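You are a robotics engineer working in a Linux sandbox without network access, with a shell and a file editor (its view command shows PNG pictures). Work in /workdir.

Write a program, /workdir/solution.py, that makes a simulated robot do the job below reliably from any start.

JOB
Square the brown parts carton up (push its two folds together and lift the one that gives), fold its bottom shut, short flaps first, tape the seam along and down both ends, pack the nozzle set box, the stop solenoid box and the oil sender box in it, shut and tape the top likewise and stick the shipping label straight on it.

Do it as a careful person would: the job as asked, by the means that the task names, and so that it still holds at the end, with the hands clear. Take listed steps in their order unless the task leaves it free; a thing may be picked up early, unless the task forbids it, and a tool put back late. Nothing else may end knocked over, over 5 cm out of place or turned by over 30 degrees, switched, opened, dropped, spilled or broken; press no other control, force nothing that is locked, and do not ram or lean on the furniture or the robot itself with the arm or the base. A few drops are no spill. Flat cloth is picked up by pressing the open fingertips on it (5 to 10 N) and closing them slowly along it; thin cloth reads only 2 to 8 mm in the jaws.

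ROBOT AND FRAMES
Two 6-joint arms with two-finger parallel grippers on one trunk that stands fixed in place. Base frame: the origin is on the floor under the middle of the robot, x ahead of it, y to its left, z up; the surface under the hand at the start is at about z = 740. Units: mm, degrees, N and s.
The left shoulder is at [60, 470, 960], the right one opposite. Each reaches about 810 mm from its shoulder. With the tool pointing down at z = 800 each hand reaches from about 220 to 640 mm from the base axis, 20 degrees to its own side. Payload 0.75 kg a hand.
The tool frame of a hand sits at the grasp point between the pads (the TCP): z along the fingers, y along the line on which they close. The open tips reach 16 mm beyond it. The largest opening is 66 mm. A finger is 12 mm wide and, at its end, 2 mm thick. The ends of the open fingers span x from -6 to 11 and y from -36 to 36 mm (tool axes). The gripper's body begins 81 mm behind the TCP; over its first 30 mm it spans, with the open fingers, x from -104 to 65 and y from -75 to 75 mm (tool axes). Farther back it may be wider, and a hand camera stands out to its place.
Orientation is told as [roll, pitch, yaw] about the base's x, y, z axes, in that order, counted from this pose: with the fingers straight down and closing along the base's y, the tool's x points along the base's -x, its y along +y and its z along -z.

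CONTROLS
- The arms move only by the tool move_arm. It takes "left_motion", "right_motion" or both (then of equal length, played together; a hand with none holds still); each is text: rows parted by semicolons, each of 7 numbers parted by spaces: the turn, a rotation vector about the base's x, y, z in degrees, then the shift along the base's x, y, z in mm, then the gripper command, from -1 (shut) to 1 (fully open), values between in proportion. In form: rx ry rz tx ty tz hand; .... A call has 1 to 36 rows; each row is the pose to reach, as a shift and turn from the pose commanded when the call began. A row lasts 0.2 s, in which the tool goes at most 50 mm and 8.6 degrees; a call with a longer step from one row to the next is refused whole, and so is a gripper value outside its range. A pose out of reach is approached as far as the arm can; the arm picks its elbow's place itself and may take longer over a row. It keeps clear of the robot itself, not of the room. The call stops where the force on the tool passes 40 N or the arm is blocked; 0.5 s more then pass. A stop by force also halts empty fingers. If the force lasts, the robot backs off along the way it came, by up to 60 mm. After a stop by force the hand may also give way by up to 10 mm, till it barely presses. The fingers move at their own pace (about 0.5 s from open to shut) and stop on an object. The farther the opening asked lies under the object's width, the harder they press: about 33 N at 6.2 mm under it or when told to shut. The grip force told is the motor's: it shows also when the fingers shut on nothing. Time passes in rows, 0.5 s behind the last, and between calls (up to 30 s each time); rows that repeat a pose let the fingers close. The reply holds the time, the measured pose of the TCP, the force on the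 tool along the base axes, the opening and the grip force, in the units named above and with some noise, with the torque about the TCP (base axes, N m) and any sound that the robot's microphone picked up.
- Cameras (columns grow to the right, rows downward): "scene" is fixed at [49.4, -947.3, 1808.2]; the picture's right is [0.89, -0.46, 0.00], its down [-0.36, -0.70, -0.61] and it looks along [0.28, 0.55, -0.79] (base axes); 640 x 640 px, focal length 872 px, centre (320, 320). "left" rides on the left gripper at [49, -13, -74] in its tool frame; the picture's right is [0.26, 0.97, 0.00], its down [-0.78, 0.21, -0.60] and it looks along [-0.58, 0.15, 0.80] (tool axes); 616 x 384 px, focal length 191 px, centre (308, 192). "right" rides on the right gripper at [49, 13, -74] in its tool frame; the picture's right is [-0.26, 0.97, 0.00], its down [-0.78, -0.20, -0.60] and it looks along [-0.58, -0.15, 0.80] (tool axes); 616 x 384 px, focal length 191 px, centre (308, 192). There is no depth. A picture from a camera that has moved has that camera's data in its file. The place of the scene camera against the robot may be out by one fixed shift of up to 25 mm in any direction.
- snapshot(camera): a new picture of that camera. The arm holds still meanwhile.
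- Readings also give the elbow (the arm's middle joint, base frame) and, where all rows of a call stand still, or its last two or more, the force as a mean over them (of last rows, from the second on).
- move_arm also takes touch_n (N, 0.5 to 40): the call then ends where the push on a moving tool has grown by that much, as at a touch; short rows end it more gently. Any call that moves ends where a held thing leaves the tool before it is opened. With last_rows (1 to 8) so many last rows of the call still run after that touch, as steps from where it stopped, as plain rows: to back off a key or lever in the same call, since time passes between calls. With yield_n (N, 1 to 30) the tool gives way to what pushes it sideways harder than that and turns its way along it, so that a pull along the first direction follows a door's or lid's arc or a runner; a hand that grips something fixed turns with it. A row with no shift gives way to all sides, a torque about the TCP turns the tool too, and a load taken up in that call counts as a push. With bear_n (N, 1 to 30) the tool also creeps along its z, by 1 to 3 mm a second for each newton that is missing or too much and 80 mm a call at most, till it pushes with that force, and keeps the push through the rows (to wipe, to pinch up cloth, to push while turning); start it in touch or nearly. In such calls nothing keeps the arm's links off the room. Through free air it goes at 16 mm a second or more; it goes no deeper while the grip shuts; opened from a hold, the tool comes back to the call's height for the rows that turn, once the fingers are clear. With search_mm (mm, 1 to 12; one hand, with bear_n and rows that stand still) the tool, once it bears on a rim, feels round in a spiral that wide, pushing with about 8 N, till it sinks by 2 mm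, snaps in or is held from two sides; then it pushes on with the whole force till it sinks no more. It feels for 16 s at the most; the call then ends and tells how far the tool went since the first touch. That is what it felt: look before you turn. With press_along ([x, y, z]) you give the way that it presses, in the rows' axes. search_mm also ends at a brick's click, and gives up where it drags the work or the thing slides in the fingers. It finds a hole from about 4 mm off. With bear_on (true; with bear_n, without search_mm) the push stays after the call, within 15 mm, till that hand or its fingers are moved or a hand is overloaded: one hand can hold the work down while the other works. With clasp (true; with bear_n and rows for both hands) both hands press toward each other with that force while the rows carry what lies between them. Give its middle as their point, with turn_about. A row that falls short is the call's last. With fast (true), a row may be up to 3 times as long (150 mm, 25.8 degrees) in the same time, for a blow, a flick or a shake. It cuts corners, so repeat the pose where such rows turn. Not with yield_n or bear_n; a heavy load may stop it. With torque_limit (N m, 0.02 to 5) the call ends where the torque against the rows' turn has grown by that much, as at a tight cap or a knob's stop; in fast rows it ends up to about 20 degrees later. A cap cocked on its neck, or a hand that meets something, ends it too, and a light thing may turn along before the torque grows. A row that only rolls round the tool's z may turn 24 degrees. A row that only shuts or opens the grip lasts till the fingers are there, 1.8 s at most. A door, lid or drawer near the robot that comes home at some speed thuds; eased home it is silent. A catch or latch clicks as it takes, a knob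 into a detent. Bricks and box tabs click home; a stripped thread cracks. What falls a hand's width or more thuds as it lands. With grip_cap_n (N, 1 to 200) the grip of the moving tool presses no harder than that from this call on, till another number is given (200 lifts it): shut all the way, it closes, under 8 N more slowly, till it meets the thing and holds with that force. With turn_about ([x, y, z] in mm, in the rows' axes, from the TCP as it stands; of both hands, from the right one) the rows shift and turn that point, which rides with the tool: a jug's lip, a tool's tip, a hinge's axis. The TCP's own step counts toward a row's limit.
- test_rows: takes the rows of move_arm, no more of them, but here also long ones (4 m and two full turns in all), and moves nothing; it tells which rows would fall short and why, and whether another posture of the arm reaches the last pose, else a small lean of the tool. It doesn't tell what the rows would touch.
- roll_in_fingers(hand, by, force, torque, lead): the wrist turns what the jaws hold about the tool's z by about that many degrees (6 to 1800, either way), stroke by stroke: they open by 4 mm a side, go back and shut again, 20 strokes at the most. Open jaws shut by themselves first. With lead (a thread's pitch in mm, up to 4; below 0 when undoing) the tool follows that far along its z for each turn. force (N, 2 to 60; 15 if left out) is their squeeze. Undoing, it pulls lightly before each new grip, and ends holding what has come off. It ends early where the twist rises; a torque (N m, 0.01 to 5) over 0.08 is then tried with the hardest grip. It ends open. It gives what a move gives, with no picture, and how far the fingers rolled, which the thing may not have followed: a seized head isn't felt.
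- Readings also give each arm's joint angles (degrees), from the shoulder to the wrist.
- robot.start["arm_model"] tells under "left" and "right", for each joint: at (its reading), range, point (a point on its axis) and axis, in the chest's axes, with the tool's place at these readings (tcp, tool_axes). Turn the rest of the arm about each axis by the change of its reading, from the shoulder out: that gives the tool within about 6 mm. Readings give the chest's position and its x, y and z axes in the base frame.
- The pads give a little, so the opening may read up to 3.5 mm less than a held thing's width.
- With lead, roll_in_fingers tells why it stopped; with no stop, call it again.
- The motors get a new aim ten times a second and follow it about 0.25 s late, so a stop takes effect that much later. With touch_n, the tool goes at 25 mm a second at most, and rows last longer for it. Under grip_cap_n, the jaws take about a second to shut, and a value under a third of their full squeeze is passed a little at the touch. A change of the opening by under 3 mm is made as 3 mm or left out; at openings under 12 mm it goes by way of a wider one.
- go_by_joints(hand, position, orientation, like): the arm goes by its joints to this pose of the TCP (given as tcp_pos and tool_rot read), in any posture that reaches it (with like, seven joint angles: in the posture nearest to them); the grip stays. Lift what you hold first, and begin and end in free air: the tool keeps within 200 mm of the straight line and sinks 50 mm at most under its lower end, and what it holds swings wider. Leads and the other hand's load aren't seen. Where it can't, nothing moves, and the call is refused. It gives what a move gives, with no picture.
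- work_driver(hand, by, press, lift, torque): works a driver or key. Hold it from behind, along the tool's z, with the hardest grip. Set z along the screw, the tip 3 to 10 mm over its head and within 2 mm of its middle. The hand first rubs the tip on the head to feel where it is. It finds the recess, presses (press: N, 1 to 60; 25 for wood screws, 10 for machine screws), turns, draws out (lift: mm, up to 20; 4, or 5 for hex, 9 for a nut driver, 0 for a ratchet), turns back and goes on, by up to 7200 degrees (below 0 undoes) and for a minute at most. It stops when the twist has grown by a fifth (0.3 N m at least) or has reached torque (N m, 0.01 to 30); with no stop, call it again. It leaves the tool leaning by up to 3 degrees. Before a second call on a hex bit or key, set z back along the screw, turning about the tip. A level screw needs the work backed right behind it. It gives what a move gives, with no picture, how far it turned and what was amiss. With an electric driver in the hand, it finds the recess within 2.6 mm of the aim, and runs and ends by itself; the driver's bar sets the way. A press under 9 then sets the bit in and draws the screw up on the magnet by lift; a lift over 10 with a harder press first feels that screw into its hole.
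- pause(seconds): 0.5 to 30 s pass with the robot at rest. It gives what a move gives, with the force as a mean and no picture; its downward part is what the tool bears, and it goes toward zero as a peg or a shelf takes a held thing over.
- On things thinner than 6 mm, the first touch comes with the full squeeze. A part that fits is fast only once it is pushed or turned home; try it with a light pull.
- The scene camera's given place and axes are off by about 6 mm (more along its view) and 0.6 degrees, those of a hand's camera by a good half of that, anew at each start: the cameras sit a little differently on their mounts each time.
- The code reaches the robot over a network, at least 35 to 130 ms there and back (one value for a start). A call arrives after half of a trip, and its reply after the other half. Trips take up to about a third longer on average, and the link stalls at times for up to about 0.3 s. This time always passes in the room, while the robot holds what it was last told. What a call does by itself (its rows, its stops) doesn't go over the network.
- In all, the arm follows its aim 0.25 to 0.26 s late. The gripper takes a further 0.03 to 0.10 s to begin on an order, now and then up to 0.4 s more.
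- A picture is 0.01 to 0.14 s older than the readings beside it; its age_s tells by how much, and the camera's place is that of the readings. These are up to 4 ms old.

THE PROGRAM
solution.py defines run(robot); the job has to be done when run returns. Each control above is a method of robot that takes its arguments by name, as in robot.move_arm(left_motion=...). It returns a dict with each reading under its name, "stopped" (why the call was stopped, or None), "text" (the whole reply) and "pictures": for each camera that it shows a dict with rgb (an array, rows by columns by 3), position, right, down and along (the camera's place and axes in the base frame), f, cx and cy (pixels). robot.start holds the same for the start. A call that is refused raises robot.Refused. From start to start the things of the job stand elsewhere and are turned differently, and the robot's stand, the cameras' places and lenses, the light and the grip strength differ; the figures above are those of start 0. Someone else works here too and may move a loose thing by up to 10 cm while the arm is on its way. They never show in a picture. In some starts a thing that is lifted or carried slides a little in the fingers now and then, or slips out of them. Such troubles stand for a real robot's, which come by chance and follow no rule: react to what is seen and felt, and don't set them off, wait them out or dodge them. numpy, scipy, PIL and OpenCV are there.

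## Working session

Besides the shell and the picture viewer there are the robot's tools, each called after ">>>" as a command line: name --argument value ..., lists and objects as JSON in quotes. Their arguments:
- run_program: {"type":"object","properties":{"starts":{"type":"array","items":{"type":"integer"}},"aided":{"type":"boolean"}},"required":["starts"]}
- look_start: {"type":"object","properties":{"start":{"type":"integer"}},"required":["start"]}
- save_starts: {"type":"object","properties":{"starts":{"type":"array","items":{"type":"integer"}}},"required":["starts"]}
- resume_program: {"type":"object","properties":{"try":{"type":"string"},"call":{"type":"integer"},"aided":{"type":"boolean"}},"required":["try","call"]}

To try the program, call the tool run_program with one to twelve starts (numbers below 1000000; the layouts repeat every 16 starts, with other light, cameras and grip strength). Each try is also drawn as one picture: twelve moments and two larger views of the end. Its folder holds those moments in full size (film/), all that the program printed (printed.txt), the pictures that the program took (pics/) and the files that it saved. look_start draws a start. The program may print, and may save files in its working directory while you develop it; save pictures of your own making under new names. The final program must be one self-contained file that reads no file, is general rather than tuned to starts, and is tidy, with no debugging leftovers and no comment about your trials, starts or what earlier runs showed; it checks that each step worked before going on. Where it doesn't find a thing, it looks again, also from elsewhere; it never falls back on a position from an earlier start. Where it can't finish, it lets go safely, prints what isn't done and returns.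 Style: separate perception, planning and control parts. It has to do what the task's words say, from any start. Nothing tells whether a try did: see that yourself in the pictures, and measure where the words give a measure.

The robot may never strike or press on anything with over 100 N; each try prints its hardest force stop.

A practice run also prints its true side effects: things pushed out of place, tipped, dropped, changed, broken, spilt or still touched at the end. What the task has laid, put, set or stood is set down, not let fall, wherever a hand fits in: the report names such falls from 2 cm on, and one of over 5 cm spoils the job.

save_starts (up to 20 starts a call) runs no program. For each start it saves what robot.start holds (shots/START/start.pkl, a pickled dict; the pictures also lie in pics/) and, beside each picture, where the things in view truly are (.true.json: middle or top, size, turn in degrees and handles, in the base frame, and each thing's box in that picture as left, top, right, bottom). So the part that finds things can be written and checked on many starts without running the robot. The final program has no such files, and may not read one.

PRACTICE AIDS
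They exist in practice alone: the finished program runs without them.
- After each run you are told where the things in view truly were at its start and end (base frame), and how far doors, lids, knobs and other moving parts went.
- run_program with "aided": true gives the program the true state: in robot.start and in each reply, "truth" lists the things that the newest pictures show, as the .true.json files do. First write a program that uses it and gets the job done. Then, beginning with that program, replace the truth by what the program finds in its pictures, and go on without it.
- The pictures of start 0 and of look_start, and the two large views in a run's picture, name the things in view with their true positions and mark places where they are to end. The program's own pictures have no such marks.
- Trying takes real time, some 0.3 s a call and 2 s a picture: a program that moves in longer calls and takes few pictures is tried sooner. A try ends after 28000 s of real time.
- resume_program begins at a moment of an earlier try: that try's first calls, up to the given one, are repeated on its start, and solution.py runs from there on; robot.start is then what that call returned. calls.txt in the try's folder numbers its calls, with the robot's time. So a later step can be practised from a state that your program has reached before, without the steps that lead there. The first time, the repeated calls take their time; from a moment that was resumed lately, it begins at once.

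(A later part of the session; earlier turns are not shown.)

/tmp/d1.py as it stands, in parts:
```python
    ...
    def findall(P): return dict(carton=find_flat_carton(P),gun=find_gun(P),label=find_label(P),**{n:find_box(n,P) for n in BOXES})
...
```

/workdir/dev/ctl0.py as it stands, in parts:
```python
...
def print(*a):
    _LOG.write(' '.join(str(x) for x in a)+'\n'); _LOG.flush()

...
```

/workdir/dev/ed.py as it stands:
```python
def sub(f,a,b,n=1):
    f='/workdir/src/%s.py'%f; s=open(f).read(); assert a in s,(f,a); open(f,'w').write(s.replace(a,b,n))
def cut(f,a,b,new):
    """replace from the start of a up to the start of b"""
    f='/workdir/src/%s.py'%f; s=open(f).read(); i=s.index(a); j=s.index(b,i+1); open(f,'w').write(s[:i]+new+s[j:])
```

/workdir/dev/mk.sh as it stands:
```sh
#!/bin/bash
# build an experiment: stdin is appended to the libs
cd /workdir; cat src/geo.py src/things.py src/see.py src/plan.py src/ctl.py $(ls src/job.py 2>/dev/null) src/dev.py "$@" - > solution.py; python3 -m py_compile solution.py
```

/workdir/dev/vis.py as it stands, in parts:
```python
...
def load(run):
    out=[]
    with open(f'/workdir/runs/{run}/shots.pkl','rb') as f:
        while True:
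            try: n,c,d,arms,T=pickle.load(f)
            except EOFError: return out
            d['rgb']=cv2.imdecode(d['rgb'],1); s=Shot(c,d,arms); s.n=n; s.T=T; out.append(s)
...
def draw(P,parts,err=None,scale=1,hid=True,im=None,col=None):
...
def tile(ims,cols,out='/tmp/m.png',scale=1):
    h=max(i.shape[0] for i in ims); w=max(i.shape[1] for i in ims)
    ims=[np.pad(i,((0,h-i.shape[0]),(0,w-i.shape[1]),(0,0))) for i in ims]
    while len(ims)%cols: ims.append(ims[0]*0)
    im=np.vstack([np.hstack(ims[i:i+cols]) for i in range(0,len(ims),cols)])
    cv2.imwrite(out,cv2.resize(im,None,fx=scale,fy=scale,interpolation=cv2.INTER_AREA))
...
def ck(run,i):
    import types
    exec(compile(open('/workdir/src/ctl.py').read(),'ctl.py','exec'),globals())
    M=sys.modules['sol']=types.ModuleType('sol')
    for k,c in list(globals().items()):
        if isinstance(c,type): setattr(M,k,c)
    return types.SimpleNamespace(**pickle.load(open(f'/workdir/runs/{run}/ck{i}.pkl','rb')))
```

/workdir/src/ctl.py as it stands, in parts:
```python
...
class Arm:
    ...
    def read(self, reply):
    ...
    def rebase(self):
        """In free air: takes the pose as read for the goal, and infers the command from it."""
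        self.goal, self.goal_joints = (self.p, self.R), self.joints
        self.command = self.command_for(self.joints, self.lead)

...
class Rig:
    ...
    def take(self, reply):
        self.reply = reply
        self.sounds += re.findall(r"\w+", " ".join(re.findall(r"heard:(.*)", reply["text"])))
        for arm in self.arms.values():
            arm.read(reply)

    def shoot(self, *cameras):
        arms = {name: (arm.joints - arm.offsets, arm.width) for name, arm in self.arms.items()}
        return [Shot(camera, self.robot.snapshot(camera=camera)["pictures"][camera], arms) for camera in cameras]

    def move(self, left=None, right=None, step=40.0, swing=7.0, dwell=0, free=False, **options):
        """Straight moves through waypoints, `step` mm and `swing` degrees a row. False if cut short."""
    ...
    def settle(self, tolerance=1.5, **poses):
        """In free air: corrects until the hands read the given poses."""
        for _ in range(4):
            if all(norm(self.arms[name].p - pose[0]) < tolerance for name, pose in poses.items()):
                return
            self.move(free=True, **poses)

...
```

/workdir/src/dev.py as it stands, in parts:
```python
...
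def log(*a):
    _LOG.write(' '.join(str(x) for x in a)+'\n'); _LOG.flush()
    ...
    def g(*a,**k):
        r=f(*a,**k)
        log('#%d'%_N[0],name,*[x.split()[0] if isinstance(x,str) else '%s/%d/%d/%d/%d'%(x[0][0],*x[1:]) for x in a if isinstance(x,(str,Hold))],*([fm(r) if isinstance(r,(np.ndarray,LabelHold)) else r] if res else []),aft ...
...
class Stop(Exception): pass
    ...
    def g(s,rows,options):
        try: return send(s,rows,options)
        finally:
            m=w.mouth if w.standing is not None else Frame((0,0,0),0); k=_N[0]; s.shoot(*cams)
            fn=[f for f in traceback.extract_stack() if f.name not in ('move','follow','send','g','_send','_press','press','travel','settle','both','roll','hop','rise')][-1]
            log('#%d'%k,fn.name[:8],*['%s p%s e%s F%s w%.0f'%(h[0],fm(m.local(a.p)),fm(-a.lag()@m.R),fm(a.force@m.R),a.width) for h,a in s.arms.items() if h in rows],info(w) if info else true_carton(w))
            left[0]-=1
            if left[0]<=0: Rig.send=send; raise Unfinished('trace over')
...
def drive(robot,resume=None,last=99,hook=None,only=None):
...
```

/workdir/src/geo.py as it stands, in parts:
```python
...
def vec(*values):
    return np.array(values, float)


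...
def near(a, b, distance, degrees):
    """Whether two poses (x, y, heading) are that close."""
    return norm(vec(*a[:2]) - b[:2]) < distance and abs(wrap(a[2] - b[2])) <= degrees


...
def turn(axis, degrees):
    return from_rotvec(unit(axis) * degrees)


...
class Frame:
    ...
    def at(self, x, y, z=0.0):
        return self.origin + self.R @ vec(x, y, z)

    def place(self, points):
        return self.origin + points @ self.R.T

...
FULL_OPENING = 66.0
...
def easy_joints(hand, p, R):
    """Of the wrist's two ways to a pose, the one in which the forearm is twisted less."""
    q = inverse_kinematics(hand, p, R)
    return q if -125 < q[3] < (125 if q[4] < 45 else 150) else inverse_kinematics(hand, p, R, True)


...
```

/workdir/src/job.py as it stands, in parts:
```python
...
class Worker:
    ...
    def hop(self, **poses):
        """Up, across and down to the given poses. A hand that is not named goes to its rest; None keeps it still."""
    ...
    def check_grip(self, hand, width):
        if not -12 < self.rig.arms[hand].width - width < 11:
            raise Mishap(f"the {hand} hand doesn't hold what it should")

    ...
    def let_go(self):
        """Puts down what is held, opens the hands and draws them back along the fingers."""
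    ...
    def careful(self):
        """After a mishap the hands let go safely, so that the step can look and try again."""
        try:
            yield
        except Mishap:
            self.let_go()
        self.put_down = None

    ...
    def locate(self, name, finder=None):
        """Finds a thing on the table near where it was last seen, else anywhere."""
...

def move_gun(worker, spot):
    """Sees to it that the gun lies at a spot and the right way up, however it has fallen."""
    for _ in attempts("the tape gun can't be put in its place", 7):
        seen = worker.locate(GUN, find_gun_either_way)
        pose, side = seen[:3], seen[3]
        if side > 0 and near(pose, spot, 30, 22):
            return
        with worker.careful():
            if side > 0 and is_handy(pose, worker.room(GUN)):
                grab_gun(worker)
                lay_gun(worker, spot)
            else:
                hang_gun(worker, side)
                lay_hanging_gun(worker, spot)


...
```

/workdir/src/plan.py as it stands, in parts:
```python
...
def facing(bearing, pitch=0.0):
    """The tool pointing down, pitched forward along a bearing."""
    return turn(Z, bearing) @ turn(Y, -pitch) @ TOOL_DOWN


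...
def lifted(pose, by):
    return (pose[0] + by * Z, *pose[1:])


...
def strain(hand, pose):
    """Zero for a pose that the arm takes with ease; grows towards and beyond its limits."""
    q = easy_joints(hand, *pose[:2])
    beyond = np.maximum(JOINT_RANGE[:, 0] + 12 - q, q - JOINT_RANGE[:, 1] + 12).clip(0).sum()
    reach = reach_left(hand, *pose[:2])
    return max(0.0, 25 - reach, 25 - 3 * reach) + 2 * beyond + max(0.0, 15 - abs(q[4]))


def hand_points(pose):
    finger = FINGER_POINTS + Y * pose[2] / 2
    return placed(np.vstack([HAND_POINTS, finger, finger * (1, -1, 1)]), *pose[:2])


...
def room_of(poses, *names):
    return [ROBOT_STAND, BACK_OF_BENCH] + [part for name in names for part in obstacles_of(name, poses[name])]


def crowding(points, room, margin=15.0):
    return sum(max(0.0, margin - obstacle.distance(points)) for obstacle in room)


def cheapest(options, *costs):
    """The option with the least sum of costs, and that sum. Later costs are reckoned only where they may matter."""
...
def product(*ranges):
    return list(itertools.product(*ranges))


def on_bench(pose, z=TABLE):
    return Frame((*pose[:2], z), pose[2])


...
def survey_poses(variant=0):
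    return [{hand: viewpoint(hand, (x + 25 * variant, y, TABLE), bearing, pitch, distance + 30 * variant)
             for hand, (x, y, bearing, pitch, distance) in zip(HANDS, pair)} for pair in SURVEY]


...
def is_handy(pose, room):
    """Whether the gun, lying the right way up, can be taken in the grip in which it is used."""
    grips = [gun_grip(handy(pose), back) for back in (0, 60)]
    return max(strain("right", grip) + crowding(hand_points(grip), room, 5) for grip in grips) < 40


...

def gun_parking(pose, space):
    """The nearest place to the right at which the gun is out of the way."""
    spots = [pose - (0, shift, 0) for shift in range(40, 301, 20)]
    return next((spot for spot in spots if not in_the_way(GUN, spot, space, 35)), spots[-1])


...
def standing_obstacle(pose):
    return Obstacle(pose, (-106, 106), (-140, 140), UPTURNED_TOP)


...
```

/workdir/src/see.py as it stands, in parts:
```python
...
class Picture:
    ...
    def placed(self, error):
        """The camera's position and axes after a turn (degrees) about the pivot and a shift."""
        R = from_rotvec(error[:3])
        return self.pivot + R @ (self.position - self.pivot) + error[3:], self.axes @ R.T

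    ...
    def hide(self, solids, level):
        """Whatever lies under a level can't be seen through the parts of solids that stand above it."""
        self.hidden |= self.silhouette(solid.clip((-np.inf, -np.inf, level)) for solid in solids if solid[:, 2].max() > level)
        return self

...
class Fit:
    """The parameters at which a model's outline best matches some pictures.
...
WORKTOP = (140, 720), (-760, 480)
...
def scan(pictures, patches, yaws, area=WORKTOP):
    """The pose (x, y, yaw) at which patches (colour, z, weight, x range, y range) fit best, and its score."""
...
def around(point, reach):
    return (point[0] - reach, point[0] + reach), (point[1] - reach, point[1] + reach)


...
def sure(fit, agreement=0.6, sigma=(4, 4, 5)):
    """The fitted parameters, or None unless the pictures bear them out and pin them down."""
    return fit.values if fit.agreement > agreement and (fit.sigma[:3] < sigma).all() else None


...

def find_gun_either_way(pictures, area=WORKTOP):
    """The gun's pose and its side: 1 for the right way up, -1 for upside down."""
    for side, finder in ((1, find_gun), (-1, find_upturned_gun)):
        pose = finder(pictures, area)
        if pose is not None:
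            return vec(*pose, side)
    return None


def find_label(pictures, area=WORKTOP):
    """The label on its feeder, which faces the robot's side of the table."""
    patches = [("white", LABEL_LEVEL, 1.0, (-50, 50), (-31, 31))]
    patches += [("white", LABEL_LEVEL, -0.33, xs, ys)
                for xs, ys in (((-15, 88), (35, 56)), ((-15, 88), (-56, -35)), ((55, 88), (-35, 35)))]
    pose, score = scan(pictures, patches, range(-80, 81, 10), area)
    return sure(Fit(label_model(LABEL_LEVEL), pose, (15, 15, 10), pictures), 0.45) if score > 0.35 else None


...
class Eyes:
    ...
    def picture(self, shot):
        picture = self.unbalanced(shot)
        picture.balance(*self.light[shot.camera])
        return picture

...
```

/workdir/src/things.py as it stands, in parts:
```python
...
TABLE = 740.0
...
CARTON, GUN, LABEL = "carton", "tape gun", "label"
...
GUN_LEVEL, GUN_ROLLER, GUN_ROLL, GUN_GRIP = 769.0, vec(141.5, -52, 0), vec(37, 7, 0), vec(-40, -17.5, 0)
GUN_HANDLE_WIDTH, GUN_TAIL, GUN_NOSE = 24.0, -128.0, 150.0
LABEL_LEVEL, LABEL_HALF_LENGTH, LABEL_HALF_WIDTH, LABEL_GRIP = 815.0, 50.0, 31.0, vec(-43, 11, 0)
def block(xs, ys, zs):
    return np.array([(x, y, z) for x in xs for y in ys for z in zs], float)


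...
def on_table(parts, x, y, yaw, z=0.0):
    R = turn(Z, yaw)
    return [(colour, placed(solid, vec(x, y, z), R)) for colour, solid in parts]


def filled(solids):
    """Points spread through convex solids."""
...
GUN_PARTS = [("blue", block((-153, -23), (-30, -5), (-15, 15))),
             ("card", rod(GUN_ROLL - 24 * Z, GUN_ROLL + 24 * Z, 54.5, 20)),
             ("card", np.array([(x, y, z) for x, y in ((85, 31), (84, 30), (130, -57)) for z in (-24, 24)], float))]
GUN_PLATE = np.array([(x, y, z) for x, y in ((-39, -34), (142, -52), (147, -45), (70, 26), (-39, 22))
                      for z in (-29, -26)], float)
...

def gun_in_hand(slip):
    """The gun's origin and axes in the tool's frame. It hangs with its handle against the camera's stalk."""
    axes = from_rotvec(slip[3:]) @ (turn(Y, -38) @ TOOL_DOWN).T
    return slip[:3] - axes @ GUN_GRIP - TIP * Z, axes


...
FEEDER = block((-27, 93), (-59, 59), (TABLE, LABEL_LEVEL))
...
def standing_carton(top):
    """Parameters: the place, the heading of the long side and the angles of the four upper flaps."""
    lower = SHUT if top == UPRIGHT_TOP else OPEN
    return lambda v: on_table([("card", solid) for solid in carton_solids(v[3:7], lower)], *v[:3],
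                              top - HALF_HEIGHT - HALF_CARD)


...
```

>>> resume_program --try "175_start181" --call 187 --aided true

```text
start 181: the program ran to its end; ended at 329 s after 25 calls; force stops 0; side effects: pk carton back bottom is still touched; pk carton front bottom is still touched; pk gun is still touched; picture: runs/180_start181/film.png
truly, at the start (base frame, mm): brown parts carton middle [382.0, -45.0, 742.0], turned -88.0 degrees; nozzle set box middle [345.0, 104.0, 756.0], turned -179.0 degrees; brown parts carton inside top [338.0, -46.0, 813.0], turned -88.0 degrees; stop solenoid box middle [615.0, 76.0, 762.0], turned -102.0 degrees; oil sender box middle [302.0, 340.0, 760.0], turned 41.0 degrees; shipping label middle [485.0, 245.0, 815.0], turned -80.0 degrees; brown parts carton left bottom flap middle [299.0, -18.0, 748.0], turned to 0.0 degrees (shut 90.0, open 0.0); brown parts carton front bottom flap middle [296.0, -48.0, 742.0], turned to 0.0 degrees (shut 90.0, open 0.0); brown parts carton left wall middle [381.0, -15.0, 748.0], turned to 2.0 degrees (shut 90.0, open 0.0); label feeder middle [517.0, 250.0, 777.0], turned -80.0 degrees; brown parts carton back bottom flap middle [301.0, -188.0, 751.0], turned to 0.0 degrees (shut 90.0, open 0.0); brown parts carton back wall middle [388.0, -185.0, 751.0], turned to 178.0 degrees (shut 90.0, open 0.0); brown parts carton right bottom flap middle [306.0, -218.0, 744.0], turned to -0.0 degrees (shut 90.0, open 0.0); brown parts carton left top flap middle [464.0, -12.0, 748.0], turned to 0.0 degrees (shut 90.0, open 0.0); brown parts carton right wall middle [389.0, -215.0, 744.0], turned to 2.0 degrees (shut 90.0, open 0.0); brown parts carton front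 top flap middle [469.0, -42.0, 742.0], turned to 0.0 degrees (shut 90.0, open 0.0)
truly, at the end (base frame, mm): stop solenoid box middle [396.0, 357.0, 762.0], turned -90.0 degrees; oil sender box middle [302.0, 340.0, 760.0], turned 41.0 degrees; shipping label middle [485.0, 245.0, 815.0], turned -80.0 degrees; brown parts carton back bottom flap middle [339.0, -97.0, 913.0], turned to 89.2 degrees (shut 90.0, open 0.0); brown parts carton front bottom flap middle [370.0, -31.0, 912.0], turned to 90.6 degrees (shut 90.0, open 0.0); blue tape gun middle [423.0, -86.0, 1068.0], turned 171.0 degrees; brown parts carton back wall middle [326.0, -130.0, 861.0], turned to 92.1 degrees (shut 90.0, open 0.0); brown parts carton left bottom flap middle [417.0, -88.0, 903.0], turned to 97.7 degrees (shut 90.0, open 0.0); brown parts carton left wall middle [449.0, -102.0, 861.0], turned to 87.9 degrees (shut 90.0, open 0.0); brown parts carton back top flap middle [326.0, -128.0, 775.0], turned to 2.3 degrees (shut 90.0, open 0.0); brown parts carton left top flap middle [449.0, -102.0, 779.0], turned to 0.0 degrees (shut 90.0, open 0.0); label feeder middle [517.0, 250.0, 777.0], turned -80.0 degrees
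truly, parts that move: brown parts carton left bottom flap turns from 90 (shut) to 0 (open) degrees: 0 at the start, 0 to 97.7 on the way, 97.7 at the end; brown parts carton front bottom flap turns from 90 (shut) to 0 (open) degrees: 0 at the start, 0 to 90.6 on the way, 90.6 at the end; brown parts carton left wall turns from 90 (shut) to 0 (open) degrees: 2 at the start, 2 to 88.3 on the way, 87.9 at the end; brown parts carton back bottom flap turns from 90 (shut) to 0 (open) degrees: 0 at the start, 0 to 89.2 on the way, 89.2 at the end; brown parts carton back wall turns from 90 (shut) to 0 (open) degrees: 178 at the start, 91.7 to 178 on the way, 92.1 at the end; brown parts carton right bottom flap turns from 90 (shut) to 0 (open) degrees: -0 at the start, -0 to 98.1 on the way, 98.1 at the end; brown parts carton left top flap turns from 90 (shut) to 0 (open) degrees: 0 at the start, 0 to 0 on the way, 0 at the end; brown parts carton right wall turns from 90 (shut) to 0 (open) degrees: 2 at the start, 2 to 88.3 on the way, 87.9 at the end
```

```bash
cd /workdir; grep -v SND runs/180_start181/log.txt | cut -c1-160; python3 - <<'EOF'
import re,glob,collections
c=collections.Counter()
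for f in sorted(glob.glob('/workdir/runs/1[567][0-9]_start*/log.txt')):
    run=f.split('/')[3]
    if int(run[:3]) not in (151,158,159,160,166,175): continue
    t=open(f).read()
    for m in re.finditer(r'#(\d+) find_held_gun (\S+)(.*?)(?=#\d+ find_held_gun|== ck|\Z)',t,re.S):
        b=m[3]; pl=[int(x) for x in re.findall(r'#(\d+) press l',b)]
        if len(pl)<2: continue
        snd=[''.join(w[0] for w in s.split(', ')) for n,s in re.findall(r'SND#(\d+) (.*)',b) if int(n)<pl[1]]
        c[' '.join(snd)]+=1
print(c)
EOF
```

```text
== ck5 @159 t=301.0 f
#163 press l lag14 depth14 F15
  (100, -40, 10) lag -9,3,-2 F 11,6,-2 roller 114,9,-36 l6 s-2 []
  (74, -40, 10) lag -10,1,-4 F 10,6,-3 roller 114,8,-41 l-2 s-1 ['rip']
  (74, -18, 10) lag -10,1,-1 F 4,0,-8 roller 114,4,-22 l-2 s0 []
  (78, -12, 10) lag -6,1,-4 F -3,-5,-7 roller 114,6,-13 l-2 s-0 ['rip']
  (100, 5, 10) lag -1,-0,-6 F -6,-7,-6 roller 94,2,13 l10 s1 ['rip']
  (100, 22.0, 5) lag -2,-3,-0 F 5,5,-3 roller 92,3,26 l6 s1 []
  (94.0, 20.0, 0) lag -1,-2,-2 F 6,7,-1 roller 87,4,23 l1 s0 []
  (92.0, -3, 0) lag 1,-2,-13 F 5,6,3 roller 82,7,12 l1 s-1 ['rip']
  (65.0, -3, 0) lag -1,-1,-13 F 5,6,3 roller 60,5,12 l0 s-0 ['rip']
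  (25, -3, 0) lag -1,-1,-13 F 5,6,3 roller 17,4,13 l1 s-0 ['rip']
== ck6 @184 t=328.4 END
Counter({'rr rr r': 31, 'rr rr rr': 12, 'rr rrr r': 7, 'rrr rr r': 5, 'r rr r': 4, 'rr rr r r': 3, 'rsrsr rr rr': 3, 'rr r r r r': 2, 'rr': 2, 'rsrsr rr r': 1, 'rr r rr': 1, 'r': 1, 'rrr rr r r': 1, 'rr rrrr rr': 1, 'r rr r r': 1, 'rr rrr r r': 1})
```

```bash
cd /workdir; for f in facing on_bench strain cheapest crowding hand_points raised is_handy in_the_way; do grep -h -A 14 "^def $f(" src/plan.py src/things.py | awk 'NR>1 && /^(def|class|[A-Z_]+ =|#)/{exit} {print}' | grep -v '^$'; done; grep -h -A 12 "^def room_of" src/*.py | head -14; grep -n "^def plan_view" -A 16 src/see.py; grep -n "^WORKTOP\|^STAND\|^LEAFLET" src/*.py
```

```text
def facing(bearing, pitch=0.0):
    """The tool pointing down, pitched forward along a bearing."""
    return turn(Z, bearing) @ turn(Y, -pitch) @ TOOL_DOWN
def on_bench(pose, z=TABLE):
    return Frame((*pose[:2], z), pose[2])
def strain(hand, pose):
    """Zero for a pose that the arm takes with ease; grows towards and beyond its limits."""
    q = easy_joints(hand, *pose[:2])
    beyond = np.maximum(JOINT_RANGE[:, 0] + 12 - q, q - JOINT_RANGE[:, 1] + 12).clip(0).sum()
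    reach = reach_left(hand, *pose[:2])
    return max(0.0, 25 - reach, 25 - 3 * reach) + 2 * beyond + max(0.0, 15 - abs(q[4]))
def cheapest(options, *costs):
    """The option with the least sum of costs, and that sum. Later costs are reckoned only where they may matter."""
    best = None, np.inf
    for total, option in sorted(((costs[0](option), option) for option in options), key=lambda pair: pair[0]):
        for cost in costs[1:]:
            total += cost(option) if total < best[1] else 0
        if total < best[1]:
            best = option, total
    return best
def crowding(points, room, margin=15.0):
    return sum(max(0.0, margin - obstacle.distance(points)) for obstacle in room)
def hand_points(pose):
    finger = FINGER_POINTS + Y * pose[2] / 2
    return placed(np.vstack([HAND_POINTS, finger, finger * (1, -1, 1)]), *pose[:2])
def raised(hand, pose, level):
    """The pose brought up to a level, and in towards the shoulder if it would be out of reach there."""
    p, R = vec(*pose[0][:2], max(level, pose[0][2])), pose[1]
    wrist = p - WRIST_TO_TIP * R[:, 2] - SHOULDER[hand]
    spare = math.sqrt((UPPER_ARM + FOREARM - 15) ** 2 - wrist[2] ** 2) - norm(wrist[:2])
    return (p + min(spare, 0) * unit(wrist * (1, 1, 0)), *pose[1:])
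def is_handy(pose, room):
    """Whether the gun, lying the right way up, can be taken in the grip in which it is used."""
    grips = [gun_grip(handy(pose), back) for back in (0, 60)]
    return max(strain("right", grip) + crowding(hand_points(grip), room, 5) for grip in grips) < 40
def in_the_way(name, pose, space, margin=10.0):
    return any(part.distance(space) < margin for part in obstacles_of(name, pose))
def room_of(poses, *names):
    return [ROBOT_STAND, BACK_OF_BENCH] + [part for name in names for part in obstacles_of(name, poses[name])]


def crowding(points, room, margin=15.0):
    return sum(max(0.0, margin - obstacle.distance(points)) for obstacle in room)


def cheapest(options, *costs):
    """The option with the least sum of costs, and that sum. Later costs are reckoned only where they may matter."""
    best = None, np.inf
    for total, option in sorted(((costs[0](option), option) for option in options), key=lambda pair: pair[0]):
        for cost in costs[1:]:
239:def plan_view(pictures, colour, z, area):
240-    """For each cell of a level grid, the share of the pictures in which it has this colour."""
241-    grid = level_grid(*area, z)
242-    votes, views = np.zeros(grid.shape[:2], np.float32), np.zeros(grid.shape[:2], np.float32)
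243-    for picture in pictures:
244-        votes += picture.sample(picture.mask(colour), picture.project(grid))
245-        views += picture.shows(grid)
246-    return votes / np.maximum(views, 1)
247-
248-
249-def scan(pictures, patches, yaws, area=WORKTOP):
250-    """The pose (x, y, yaw) at which patches (colour, z, weight, x range, y range) fit best, and its score."""
251-    views = {key: plan_view(pictures, *key, area) for key in {patch[:2] for patch in patches}}
252-    half = int(max(np.abs(patch[3:]).max() for patch in patches) * 1.42 / CELL) + 1
253-    best = -np.inf, None
254-    for yaw in yaws:
255-        score = 0
src/plan.py:621:STANDING_POINTS = filled([block((-106, 106), (-76, 76), (0, 50, 100))])
src/see.py:236:WORKTOP = (140, 720), (-760, 480)
```

```bash
cd /workdir; python3 - <<'EOF'
exec(open('/workdir/dev/ed.py').read())
sub('things','''def gun_in_hand(slip):''','''def gun_on_edge_model(side):
    """Or it stands with its plate to the left (1) or the right (-1). Parameters: its roll's pose, its handle's slope."""
    def model(v):
        up = turn(Y, -v[3]) @ turn(X, 90 * side)
        parts = [(colour, placed(solid - GUN_ROLL, 0, up)) for colour, solid in GUN_PARTS + [(None, GUN_PLATE)]]
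        return on_table(parts, *v[:3], TABLE + 56)

    return model


def gun_in_hand(slip):''')
cut('see','def find_gun_either_way(','def find_label(','''def find_gun_any_way(pictures, area=WORKTOP):
    """The gun's pose, its side (lying, 1 for the right way up and -1 for upside down), and whether it stands on edge."""
    for side, finder in ((1, find_gun), (-1, find_upturned_gun)):
        pose = finder(pictures, area)
        if pose is not None:
            return vec(*pose, side, False)
    return find_gun_on_edge(pictures, area)


def find_gun_on_edge(pictures, area):
    patches = [("blue", TABLE + 35, 0.5, (-170, -70), (-12, 12)), ("card", TABLE + 80, 0.5, (-40, 40), (-20, 20))]
    pose, score = scan(pictures, patches, range(0, 360, 8), area)
    fits = {(side, slope): Fit(gun_on_edge_model(side), vec(*pose, slope), (30, 30, 15, 10), pictures)
            for side, slope in ((1, 7), (-1, 20), (-1, 0))}
    side, slope = max(fits, key=lambda key: sum(fits[key].matched))
    found = sure(fits[side, slope], 0.5, 8) if score > 0.4 else None
    return None if found is None else vec(*found[:3], side, True)


''')
sub('plan','''def gun_parking(''','''def tipping_way(pose, side, room):
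    """A shut hand's stroke across the roll of a gun that stands on edge: towards its plate, if there is room to lie there."""
    def stroke(sense, bearing):
        return [(on_bench(pose).at(0, sense * y, 88), facing(bearing), 0) for y in (-55, 70)]

    def trouble(option):
        lying = on_bench(pose).place(filled([block((-190, 115), (0, option[0] * 140), (25,))]))
        return crowding(lying, room) + sum(strain("right", step) + 2 * crowding(hand_points(step), room)
                                           for step in stroke(*option))

    return stroke(*cheapest(product((side, -side), range(-90, 91, 30)), lambda o: 20 * (o[0] != side), trouble)[0])


def gun_parking(''')
sub('job','''def move_gun(worker, spot):''','''def tip_gun(worker, side):
    start, end = tipping_way(worker.poses[GUN], side, worker.room(GUN))
    worker.hop(right=lifted(start, 30))
    worker.rig.move(right=[start, end, lifted(end, 30)], step=6, free=True)


def move_gun(worker, spot):''')
sub('job','''        seen = worker.locate(GUN, find_gun_either_way)
        pose, side = seen[:3], seen[3]
        if side > 0 and near(pose, spot, 30, 22):
            return
        with worker.careful():
            if side > 0 and is_handy(pose, worker.room(GUN)):''','''        side, on_edge = worker.locate(GUN, find_gun_any_way)[3:]
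        if side > 0 and not on_edge and near(worker.poses[GUN], spot, 30, 22):
            return
        with worker.careful():
            if on_edge:
                tip_gun(worker, side)
            elif side > 0 and is_handy(worker.poses[GUN], worker.room(GUN)):''')
EOF
grep -n "either_way" src/*.py; python3 - <<'EOF'
exec(open('/workdir/dev/vis.py').read())
ims=[]
for run,lo in (('175_start177',428),('160_start128',478)):
    S=load(run); w=ck(run,14)
    sh=[s for s in S if s.n>lo][:9]
    for k in (3,6,9):
        Ps=[w.eyes.picture(s) for s in sh[:k]]
        parts=on_table([(None,FEEDER)],*w.poses[LABEL])+standing_carton(w.top)(w.standing)
        Ps=[p.hide([s for _,s in parts],793) for p in Ps]
        area=around(w.poses[GUN],180); t=time.time()
        r=find_gun_any_way(Ps,area)
        patches = [("blue", TABLE + 35, 0.5, (-170, -70), (-12, 12)), ("card", TABLE + 80, 0.5, (-40, 40), (-20, 20))]
        pose,score=scan(Ps,patches,range(0,360,8),area)
        fits={(sd,sl):Fit(gun_on_edge_model(sd),vec(*pose,sl),(30,30,15,10),Ps) for sd,sl in ((1,7),(-1,20),(-1,0))}
        print(run,k,r,'%.1fs'%(time.time()-t),pose,round(score,2),[(key,f.values.round().tolist(),round(f.agreement,2),round(sum(f.matched))) for key,f in fits.items()])
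        if k==3 and r is not None:
            f=max(fits.items(),key=lambda kv:sum(kv[1].matched)); ims+=[draw(p,gun_on_edge_model(f[0][0])(f[1].values)) for p in Ps[1:]]
            room=room_of(w.poses,LABEL)+[standing_obstacle(w.standing)]
            print([(p.round().tolist(),easy_joints('right',p,R).round().tolist()) for p,R,_ in tipping_way(r[:3],r[3],room)])
if ims: tile(ims,4,scale=0.7)
EOF
```

```text
175_start177 3 [ 504.4 -543.4   12.7    1.     1. ] 0.8s [ 490.8 -546.9   16. ] 0.81 [((1, 7), [504.0, -543.0, 13.0, 8.0], 0.77, 156), ((-1, 20), [505.0, -543.0, 15.0, 22.0], 0.55, 112), ((-1, 0), [505.0, -543.0, 15.0, 22.0], 0.54, 110)]
[([516.0, -597.0, 828.0], [-16.0, 32.0, 86.0, 0.0, 62.0, 74.0]), ([489.0, -475.0, 828.0], [-1.0, 24.0, 99.0, 0.0, 57.0, 89.0])]
175_start177 6 [ 505.3 -543.2   12.5    1.     1. ] 1.0s [ 490.8 -546.9   16. ] 0.87 [((1, 7), [505.0, -543.0, 13.0, 8.0], 0.73, 255), ((-1, 20), [506.0, -544.0, 14.0, 23.0], 0.54, 196), ((-1, 0), [506.0, -544.0, 14.0, 23.0], 0.54, 197)]
175_start177 9 [ 504.9 -543.3   12.7    1.     1. ] 1.4s [ 502.8 -542.9   16. ] 0.73 [((1, 7), [505.0, -543.0, 13.0, 8.0], 0.75, 416), ((-1, 20), [505.0, -543.0, 14.0, 23.0], 0.56, 313), ((-1, 0), [505.0, -543.0, 14.0, 23.0], 0.56, 314)]
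160_start128 3 None 0.8s [ 603.6 -656.1  184. ] 0.34 [((1, 7), [600.0, -660.0, 184.0, 7.0], 0.01, 1), ((-1, 20), [608.0, -658.0, 184.0, 22.0], 0.04, 4), ((-1, 0), [618.0, -659.0, 159.0, 4.0], 0.06, 6)]
160_start128 6 None 0.9s [ 623.6 -680.1   88. ] 0.19 [((1, 7), [618.0, -688.0, 88.0, 1.0], 0.0, 1), ((-1, 20), [613.0, -706.0, 89.0, 19.0], 0.04, 10), ((-1, 0), [584.0, -688.0, 111.0, 19.0], 0.04, 9)]
160_start128 9 None 1.1s [ 623.6 -672.1   88. ] 0.15 [((1, 7), [653.0, -665.0, 92.0, -5.0], 0.02, 6), ((-1, 20), [597.0, -675.0, 89.0, 19.0], 0.04, 18), ((-1, 0), [592.0, -676.0, 92.0, 18.0], 0.04, 15)]
```

View /tmp/m.png

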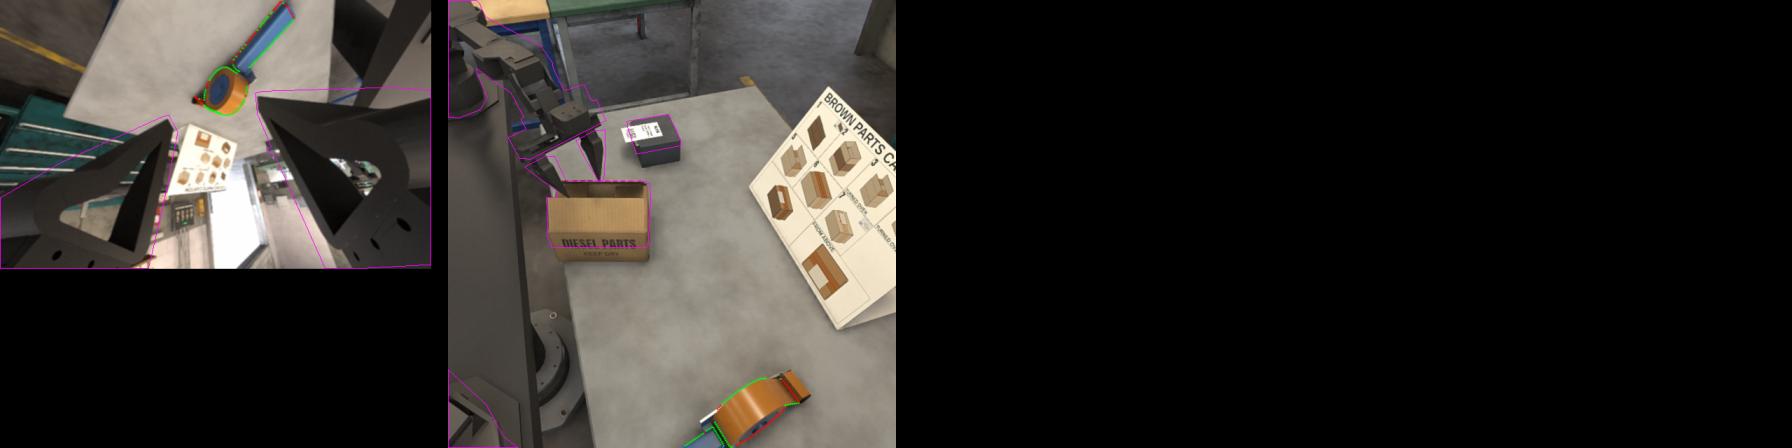

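```bash
cd /workdir; python3 - <<'EOF'
exec(open('/workdir/dev/vis.py').read())
run='160_start128'; S=load(run); w=ck(run,14)
sh=[s for s in S if s.n>492]; print([(s.n,s.camera[0]) for s in sh][:22])
n=2*len(survey_poses(0))+2
for k in range(3):
    Ps=[w.eyes.picture(s) for s in sh[k*n:(k+1)*n]]
    parts=on_table([(None,FEEDER)],*w.poses[LABEL])+standing_carton(w.top)(w.standing)
    Ps=[p.hide([s for _,s in parts],793) for p in Ps]
    r=find_gun_any_way(Ps); print(len(Ps),r)
    if r is not None:
        room=room_of(w.poses,LABEL)+[standing_obstacle(w.standing)]
        print([(p.round().tolist(),easy_joints('right',p,R).round().tolist()) for p,R,_ in tipping_way(r[:3],r[3],room)])
EOF
grep -n "^BACK_OF_BENCH" -A 2 src/plan.py
dev/mk.sh <<'EOF'
def run(robot):
    def f(w):
        rig=w.rig; rig.take(robot.start); [a.rebase() for a in rig.arms.values()]; w.right.opening=0
        global tip_gun
        t0=tip_gun
        def tip_gun(w,side):
            t0(w,side); rig.shoot('scene','right'); g=TRUTH['blue tape gun']; log('tipped',g['centre'],g['yaw'],g['tilt'])
        w.let_go(); move_gun(w,w.poses[GUN])
    drive(robot,resume=('175_start177' if robot.start['t']<760 else '160_start128',14),last=14,only=[f])
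EOF
sed -n '427p' runs/175_start177/calls.txt; sed -n '478p' runs/160_start128/calls.txt
```

```text
[(494, 'l'), (495, 'r'), (496, 's'), (498, 'l'), (499, 'r'), (501, 'l'), (502, 'r'), (504, 'l'), (505, 'r'), (507, 'l'), (508, 'r'), (509, 's'), (511, 'l'), (512, 'r'), (514, 'l'), (515, 'r'), (516, 's'), (518, 'l'), (519, 'r'), (521, 'l'), (522, 'r'), (524, 'l')]
14 [ 520.7 -331.3  152.1   -1.     1. ]
[([546.0, -283.0, 828.0], [21.0, 40.0, 70.0, 0.0, 69.0, 111.0]), ([488.0, -393.0, 828.0], [10.0, 25.0, 97.0, 0.0, 57.0, 100.0])]
14 [ 520.5 -331.1  152.    -1.     1. ]
[([546.0, -283.0, 828.0], [21.0, 40.0, 70.0, 0.0, 69.0, 111.0]), ([488.0, -393.0, 828.0], [10.0, 25.0, 97.0, 0.0, 57.0, 100.0])]
14 [ 520.7 -330.9  151.8   -1.     1. ]
[([547.0, -282.0, 828.0], [21.0, 41.0, 70.0, 0.0, 69.0, 111.0]), ([488.0, -393.0, 828.0], [10.0, 25.0, 97.0, 0.0, 57.0, 100.0])]
67:BACK_OF_BENCH = Obstacle((0, 0, 0), (690, 1500), (-900, 900), 1100)
68-
69-
427 706.4 s move_arm
478 842.7 s move_arm
```

>>> resume_program --try "175_start177" --call 427 --aided true

```text
start 177: the program ran to its end; ended at 855 s after 74 calls; force stops 0; side effects: none; picture: runs/181_start177/film.png
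truly, at the start (base frame, mm): brown parts carton middle [470.0, -94.0, 742.0], turned -68.0 degrees; nozzle set box middle [361.0, 281.0, 756.0], turned -170.0 degrees; brown parts carton inside top [429.0, -111.0, 813.0], turned -68.0 degrees; stop solenoid box middle [346.0, 110.0, 762.0], turned -40.0 degrees; oil sender box middle [544.0, 86.0, 760.0], turned -159.0 degrees; shipping label middle [517.0, 198.0, 815.0], turned -91.0 degrees; brown parts carton left bottom flap middle [382.0, -97.0, 748.0], turned to 0.0 degrees (shut 90.0, open 0.0); brown parts carton front bottom flap middle [390.0, -127.0, 742.0], turned to 0.0 degrees (shut 90.0, open 0.0); brown parts carton left wall middle [459.0, -66.0, 748.0], turned to 2.0 degrees (shut 90.0, open 0.0); brown parts carton back bottom flap middle [443.0, -256.0, 751.0], turned to 0.0 degrees (shut 90.0, open 0.0); label feeder middle [550.0, 197.0, 777.0], turned -91.0 degrees; brown parts carton left top flap middle [535.0, -35.0, 748.0], turned to 0.0 degrees (shut 90.0, open 0.0); brown parts carton back wall middle [523.0, -223.0, 751.0], turned to 178.0 degrees (shut 90.0, open 0.0); brown parts carton right bottom flap middle [458.0, -283.0, 744.0], turned to -0.0 degrees (shut 90.0, open 0.0); brown parts carton front top flap middle [550.0, -61.0, 742.0], turned to 0.0 degrees (shut 90.0, open 0.0); brown parts carton right wall middle [535.0, -251.0, 744.0], turned to 2.0 degrees (shut 90.0, open 0.0)
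truly, at the end (base frame, mm): brown parts carton middle [376.0, 5.0, 792.0], turned -18.0 degrees; stop solenoid box middle [413.0, -80.0, 770.0], turned 76.0 degrees; shipping label middle [517.0, 198.0, 815.0], turned -91.0 degrees; blue tape gun middle [305.0, -377.0, 786.0], turned 99.0 degrees; brown parts carton back wall middle [338.0, -133.0, 792.0], turned to 92.7 degrees (shut 90.0, open 0.0); brown parts carton back top flap middle [345.0, -113.0, 871.0], turned to 37.8 degrees (shut 90.0, open 0.0); brown parts carton right top flap middle [419.0, -86.0, 840.0], turned to 88.3 degrees (shut 90.0, open 0.0); brown parts carton right wall middle [454.0, -95.0, 792.0], turned to 87.3 degrees (shut 90.0, open 0.0); brown parts carton right bottom flap middle [419.0, -86.0, 745.0], turned to 89.7 degrees (shut 90.0, open 0.0); brown parts carton left top flap middle [294.0, -42.0, 840.0], turned to 88.4 degrees (shut 90.0, open 0.0); brown parts carton front top flap middle [368.0, -17.0, 870.0], turned to 41.8 degrees (shut 90.0, open 0.0); brown parts carton front bottom flap middle [365.0, -29.0, 742.0], turned to 90.1 degrees (shut 90.0, open 0.0); label feeder middle [550.0, 197.0, 777.0], turned -91.0 degrees
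truly, parts that move: brown parts carton left bottom flap turns from 90 (shut) to 0 (open) degrees: 0 at the start, 0 to 172 on the way, 89.7 at the end; brown parts carton front bottom flap turns from 90 (shut) to 0 (open) degrees: 0 at the start, -0.2 to 90.5 on the way, 90.1 at the end; brown parts carton left wall turns from 90 (shut) to 0 (open) degrees: 2 at the start, 2 to 135 on the way, 87.3 at the end; brown parts carton back bottom flap turns from 90 (shut) to 0 (open) degrees: 0 at the start, -0.1 to 90.4 on the way, 90.1 at the end; brown parts carton left top flap turns from 90 (shut) to 0 (open) degrees: 0 at the start, 0 to 130.2 on the way, 88.4 at the end; brown parts carton back wall turns from 90 (shut) to 0 (open) degrees: 178 at the start, 45 to 178 on the way, 92.7 at the end; brown parts carton right bottom flap turns from 90 (shut) to 0 (open) degrees: -0 at the start, -0 to 172 on the way, 89.7 at the end; brown parts carton front top flap turns from 90 (shut) to 0 (open) degrees: 0 at the start, -119.2 to 90.6 on the way, 41.8 at the end
```

>>> resume_program --try "160_start128" --call 478 --aided true

```text
start 128: the program ran to its end; ended at 976 s after 77 calls; force stops 0; side effects: none; picture: runs/182_start128/film.png
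truly, at the start (base frame, mm): brown parts carton middle [366.0, -256.0, 742.0], turned -79.0 degrees; nozzle set box middle [282.0, 13.0, 756.0], turned -82.0 degrees; brown parts carton inside top [322.0, -265.0, 813.0], turned -79.0 degrees; stop solenoid box middle [376.0, 9.0, 762.0], turned -95.0 degrees; oil sender box middle [370.0, 155.0, 760.0], turned -25.0 degrees; shipping label middle [541.0, 13.0, 815.0], turned -116.0 degrees; brown parts carton back wall middle [392.0, -394.0, 751.0], turned to 178.0 degrees (shut 90.0, open 0.0); brown parts carton back bottom flap middle [307.0, -410.0, 751.0], turned to 0.0 degrees (shut 90.0, open 0.0); brown parts carton right wall middle [397.0, -424.0, 744.0], turned to 2.0 degrees (shut 90.0, open 0.0); label feeder middle [571.0, -1.0, 777.0], turned -116.0 degrees; brown parts carton right bottom flap middle [316.0, -439.0, 744.0], turned to -0.0 degrees (shut 90.0, open 0.0); brown parts carton back top flap middle [477.0, -378.0, 751.0], turned to 0.0 degrees (shut 90.0, open 0.0); brown parts carton right top flap middle [478.0, -408.0, 744.0], turned to -0.0 degrees (shut 90.0, open 0.0); blue tape gun middle [451.0, -584.0, 769.0], turned -2.0 degrees; brown parts carton front bottom flap middle [281.0, -272.0, 742.0], turned to 0.0 degrees (shut 90.0, open 0.0); brown parts carton left wall middle [360.0, -227.0, 748.0], turned to 2.0 degrees (shut 90.0, open 0.0)
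truly, at the end (base frame, mm): brown parts carton middle [381.0, -13.0, 792.0], turned -21.0 degrees; stop solenoid box middle [413.0, -101.0, 770.0], turned -110.0 degrees; oil sender box middle [353.0, -78.0, 763.0], turned 69.0 degrees; shipping label middle [541.0, 13.0, 815.0], turned -116.0 degrees; brown parts carton back top flap middle [343.0, -127.0, 870.0], turned to 41.4 degrees (shut 90.0, open 0.0); brown parts carton left top flap middle [297.0, -55.0, 840.0], turned to 88.4 degrees (shut 90.0, open 0.0); brown parts carton front top flap middle [372.0, -36.0, 869.0], turned to 44.4 degrees (shut 90.0, open 0.0); brown parts carton back wall middle [335.0, -149.0, 792.0], turned to 92.7 degrees (shut 90.0, open 0.0); brown parts carton right top flap middle [419.0, -107.0, 840.0], turned to 88.4 degrees (shut 90.0, open 0.0); brown parts carton right wall middle [453.0, -118.0, 792.0], turned to 87.3 degrees (shut 90.0, open 0.0); brown parts carton front bottom flap middle [368.0, -46.0, 742.0], turned to 90.0 degrees (shut 90.0, open 0.0); brown parts carton right bottom flap middle [419.0, -107.0, 745.0], turned to 89.7 degrees (shut 90.0, open 0.0); blue tape gun middle [478.0, -603.0, 769.0], turned -11.0 degrees; label feeder middle [571.0, -1.0, 777.0], turned -116.0 degrees
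truly, parts that move: brown parts carton back wall turns from 90 (shut) to 0 (open) degrees: 178 at the start, 45 to 178 on the way, 92.7 at the end; brown parts carton back bottom flap turns from 90 (shut) to 0 (open) degrees: 0 at the start, 0 to 90.5 on the way, 90 at the end; brown parts carton right wall turns from 90 (shut) to 0 (open) degrees: 2 at the start, 2 to 135 on the way, 87.3 at the end; brown parts carton right bottom flap turns from 90 (shut) to 0 (open) degrees: -0 at the start, -0 to 172 on the way, 89.7 at the end; brown parts carton back top flap turns from 90 (shut) to 0 (open) degrees: 0 at the start, -116.5 to 90.3 on the way, 41.4 at the end; brown parts carton right top flap turns from 90 (shut) to 0 (open) degrees: -0 at the start, -0 to 130.2 on the way, 88.4 at the end; brown parts carton front bottom flap turns from 90 (shut) to 0 (open) degrees: 0 at the start, 0 to 90.5 on the way, 90 at the end; brown parts carton left wall turns from 90 (shut) to 0 (open) degrees: 2 at the start, 2 to 135 on the way, 87.3 at the end
```

```bash
cd /workdir; cat runs/181_start177/log.txt runs/182_start128/log.txt | cut -c1-160
```

```text
== ck14 @411 t=706.4 f
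#419 locate tape 504,-543,13,1,1 err 36,2,-1
tipped [435.0, -467.0, 786.0] 45.0 90
#430 locate tape 465,-447,43,1,1 err 30,20,-2
tipped [371.0, -418.0, 786.0] 74.0 90
#440 locate tape 385,-387,73,1,1 err 14,31,-1
tipped [293.0, -409.0, 786.0] 103.0 90
#450 locate tape 289,-376,102,1,1 err -4,33,-1
tipped [379.0, -405.0, 786.0] 71.0 90
#460 locate tape 394,-373,71,1,1 err 15,32,0
tipped [299.0, -393.0, 786.0] 101.0 90
#470 locate tape 296,-360,100,1,1 err -3,33,-1
tipped [385.0, -392.0, 786.0] 70.0 90
#480 locate tape 402,-360,69,1,1 err 17,32,-1
tipped [305.0, -377.0, 786.0] 99.0 90
UNFINISHED the tape gun can't be put in its place
== ck14 @423 t=842.7 f
#458 locate tape 521,-331,152,-1,1 err -30,18,1
tipped [524.0, -420.0, 796.0] -167.0 90
#472 locate tape 492,-429,194,-1,1 err -32,-9,1
tipped [506.0, -319.0, 769.0] 159.0 0
#482 locate tape 511,-317,160,1,0 err 5,2,1
#500 locate tape 481,-603,351,1,0 err 3,0,2
== ck15 @500 t=976.0 END
```

```bash
cd /workdir; python3 - <<'EOF'
exec(open('/workdir/dev/ed.py').read())
cut('plan','def tipping_way(','def gun_parking(','''def roll_grip(pose, sense, flip, tilt, back=0.0, opening=FULL_OPENING):
    """Astride the roll of a gun that stands on edge, tilted over with it to the left (sense 1) or the right (-1)."""
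    bench = on_bench(pose)
    R = turn(bench.x, -sense * tilt)
    return bench.at(0, sense * 27) + R @ bench.R @ vec(0, -sense * 27, 86 + back), R @ facing(pose[2] + flip), opening


def tipping_plan(pose, side, room):
    """The sense, flip and tilt with which to lay that gun over: on to its plate, if there is room for that."""
    def trouble(plan):
        grips = [roll_grip(pose, *plan[:2], tilt, back) for tilt in (0, plan[2] / 2, plan[2]) for back in (0, 60)]
        lying = on_bench(pose).place(filled([block((-190, 115), (0, plan[0] * 140), (25,))]))
        return crowding(lying, room) + sum(strain("right", grip) + 2 * crowding(hand_points(grip), room) for grip in grips)

    plans = product((side, -side), (0, 180), (60, 45))
    return cheapest(plans, lambda plan: 30 * (plan[0] != side) + 60 - plan[2], trouble)[0]


''')
cut('job','def tip_gun(','def move_gun(','''def tip_gun(worker, side):
    rig, pose = worker.rig, worker.poses[GUN]
    sense, flip, tilt = tipping_plan(pose, side, worker.room(GUN))
    grip = functools.partial(roll_grip, pose, sense, flip)
    worker.hop(right=grip(0, 70))
    rig.settle(right=grip(0, 45))
    rig.move(right=grip(0), step=8)
    rig.move(right=(None, None, 0), dwell=4)
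    worker.check_grip("right", GUN_ROLL_WIDTH)
    rig.move(right=[grip(tilt * share, 2, 0) for share in (0.25, 0.5, 0.75, 1)], step=8, swing=4)
    rig.move(right=(None, None, FULL_OPENING), dwell=3)
    rig.move(right=grip(tilt, 60), step=6, free=True)


''')
sub('things','GUN_HANDLE_WIDTH, GUN_TAIL, GUN_NOSE = 24.0, -128.0, 150.0','GUN_HANDLE_WIDTH, GUN_ROLL_WIDTH, GUN_TAIL, GUN_NOSE = 24.0, 48.0, -128.0, 150.0')
EOF
python3 - <<'EOF'
exec(open('/workdir/dev/vis.py').read())
w=ck('175_start177',14); room=room_of(w.poses,LABEL)+[standing_obstacle(w.standing)]
for pose,side in (((504,-543,13),1),((521,-331,152),-1),((450,-400,90),1),((450,-400,-90),1),((450,-300,-20),1),((450,-300,-20),-1),((560,-250,40),1)):
    pose=vec(*pose); p=tipping_plan(pose,side,room)
    print(pose,side,p,[(easy_joints('right',*roll_grip(pose,*p[:2],t,b)[:2]).round().tolist(),round(strain('right',roll_grip(pose,*p[:2],t,b)))) for t,b in ((0,0),(p[2],60))])
EOF
dev/mk.sh <<'EOF'
def run(robot):
    def f(w):
        rig=w.rig; rig.take(robot.start); [a.rebase() for a in rig.arms.values()]; w.right.opening=0
        global tip_gun
        t0=tip_gun
        def tip_gun(w,side):
            t0(w,side); rig.shoot('scene','right'); g=TRUTH['blue tape gun']; log('tipped',g['centre'],g['yaw'],g['tilt'])
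        w.let_go(); move_gun(w,w.poses[GUN])
    drive(robot,resume=('175_start177' if robot.start['t']<760 else '160_start128',14),last=14,only=[f])
EOF
```

```text
[ 504. -543.   13.] 1 (1, 0, 45) [([-9.0, 28.0, 93.0, 0.0, 59.0, -22.0], 0), ([26.0, 27.0, 101.0, -47.0, 72.0, 36.0], 0)]
[ 521. -331.  152.] -1 (1, 180, 60) [([17.0, 33.0, 84.0, 0.0, 63.0, 45.0], 0), ([-26.0, 27.0, 123.0, 75.0, 64.0, -55.0], 0)]
[ 450. -400.   90.] 1 (1, 0, 45) [([10.0, 20.0, 108.0, 0.0, 53.0, -80.0], 0), ([29.0, -15.0, 162.0, -110.0, 21.0, 43.0], 0)]
[ 450. -400.  -90.] 1 (-1, 0, 45) [([10.0, 20.0, 108.0, 0.0, 53.0, 100.0], 0), ([29.0, -15.0, 162.0, -110.0, 21.0, -137.0], 0)]
[ 450. -300.  -20.] 1 (-1, 0, 60) [([24.0, 24.0, 100.0, 0.0, 56.0, 44.0], 0), ([-26.0, 23.0, 130.0, 70.0, 66.0, -60.0], 0)]
[ 450. -300.  -20.] -1 (-1, 0, 60) [([24.0, 24.0, 100.0, 0.0, 56.0, 44.0], 0), ([-26.0, 23.0, 130.0, 70.0, 66.0, -60.0], 0)]
[ 560. -250.   40.] 1 (1, 0, 45) [([24.0, 46.0, 60.0, 0.0, 74.0, -16.0], 0), ([52.0, 46.0, 66.0, -44.0, 83.0, 24.0], 0)]
```

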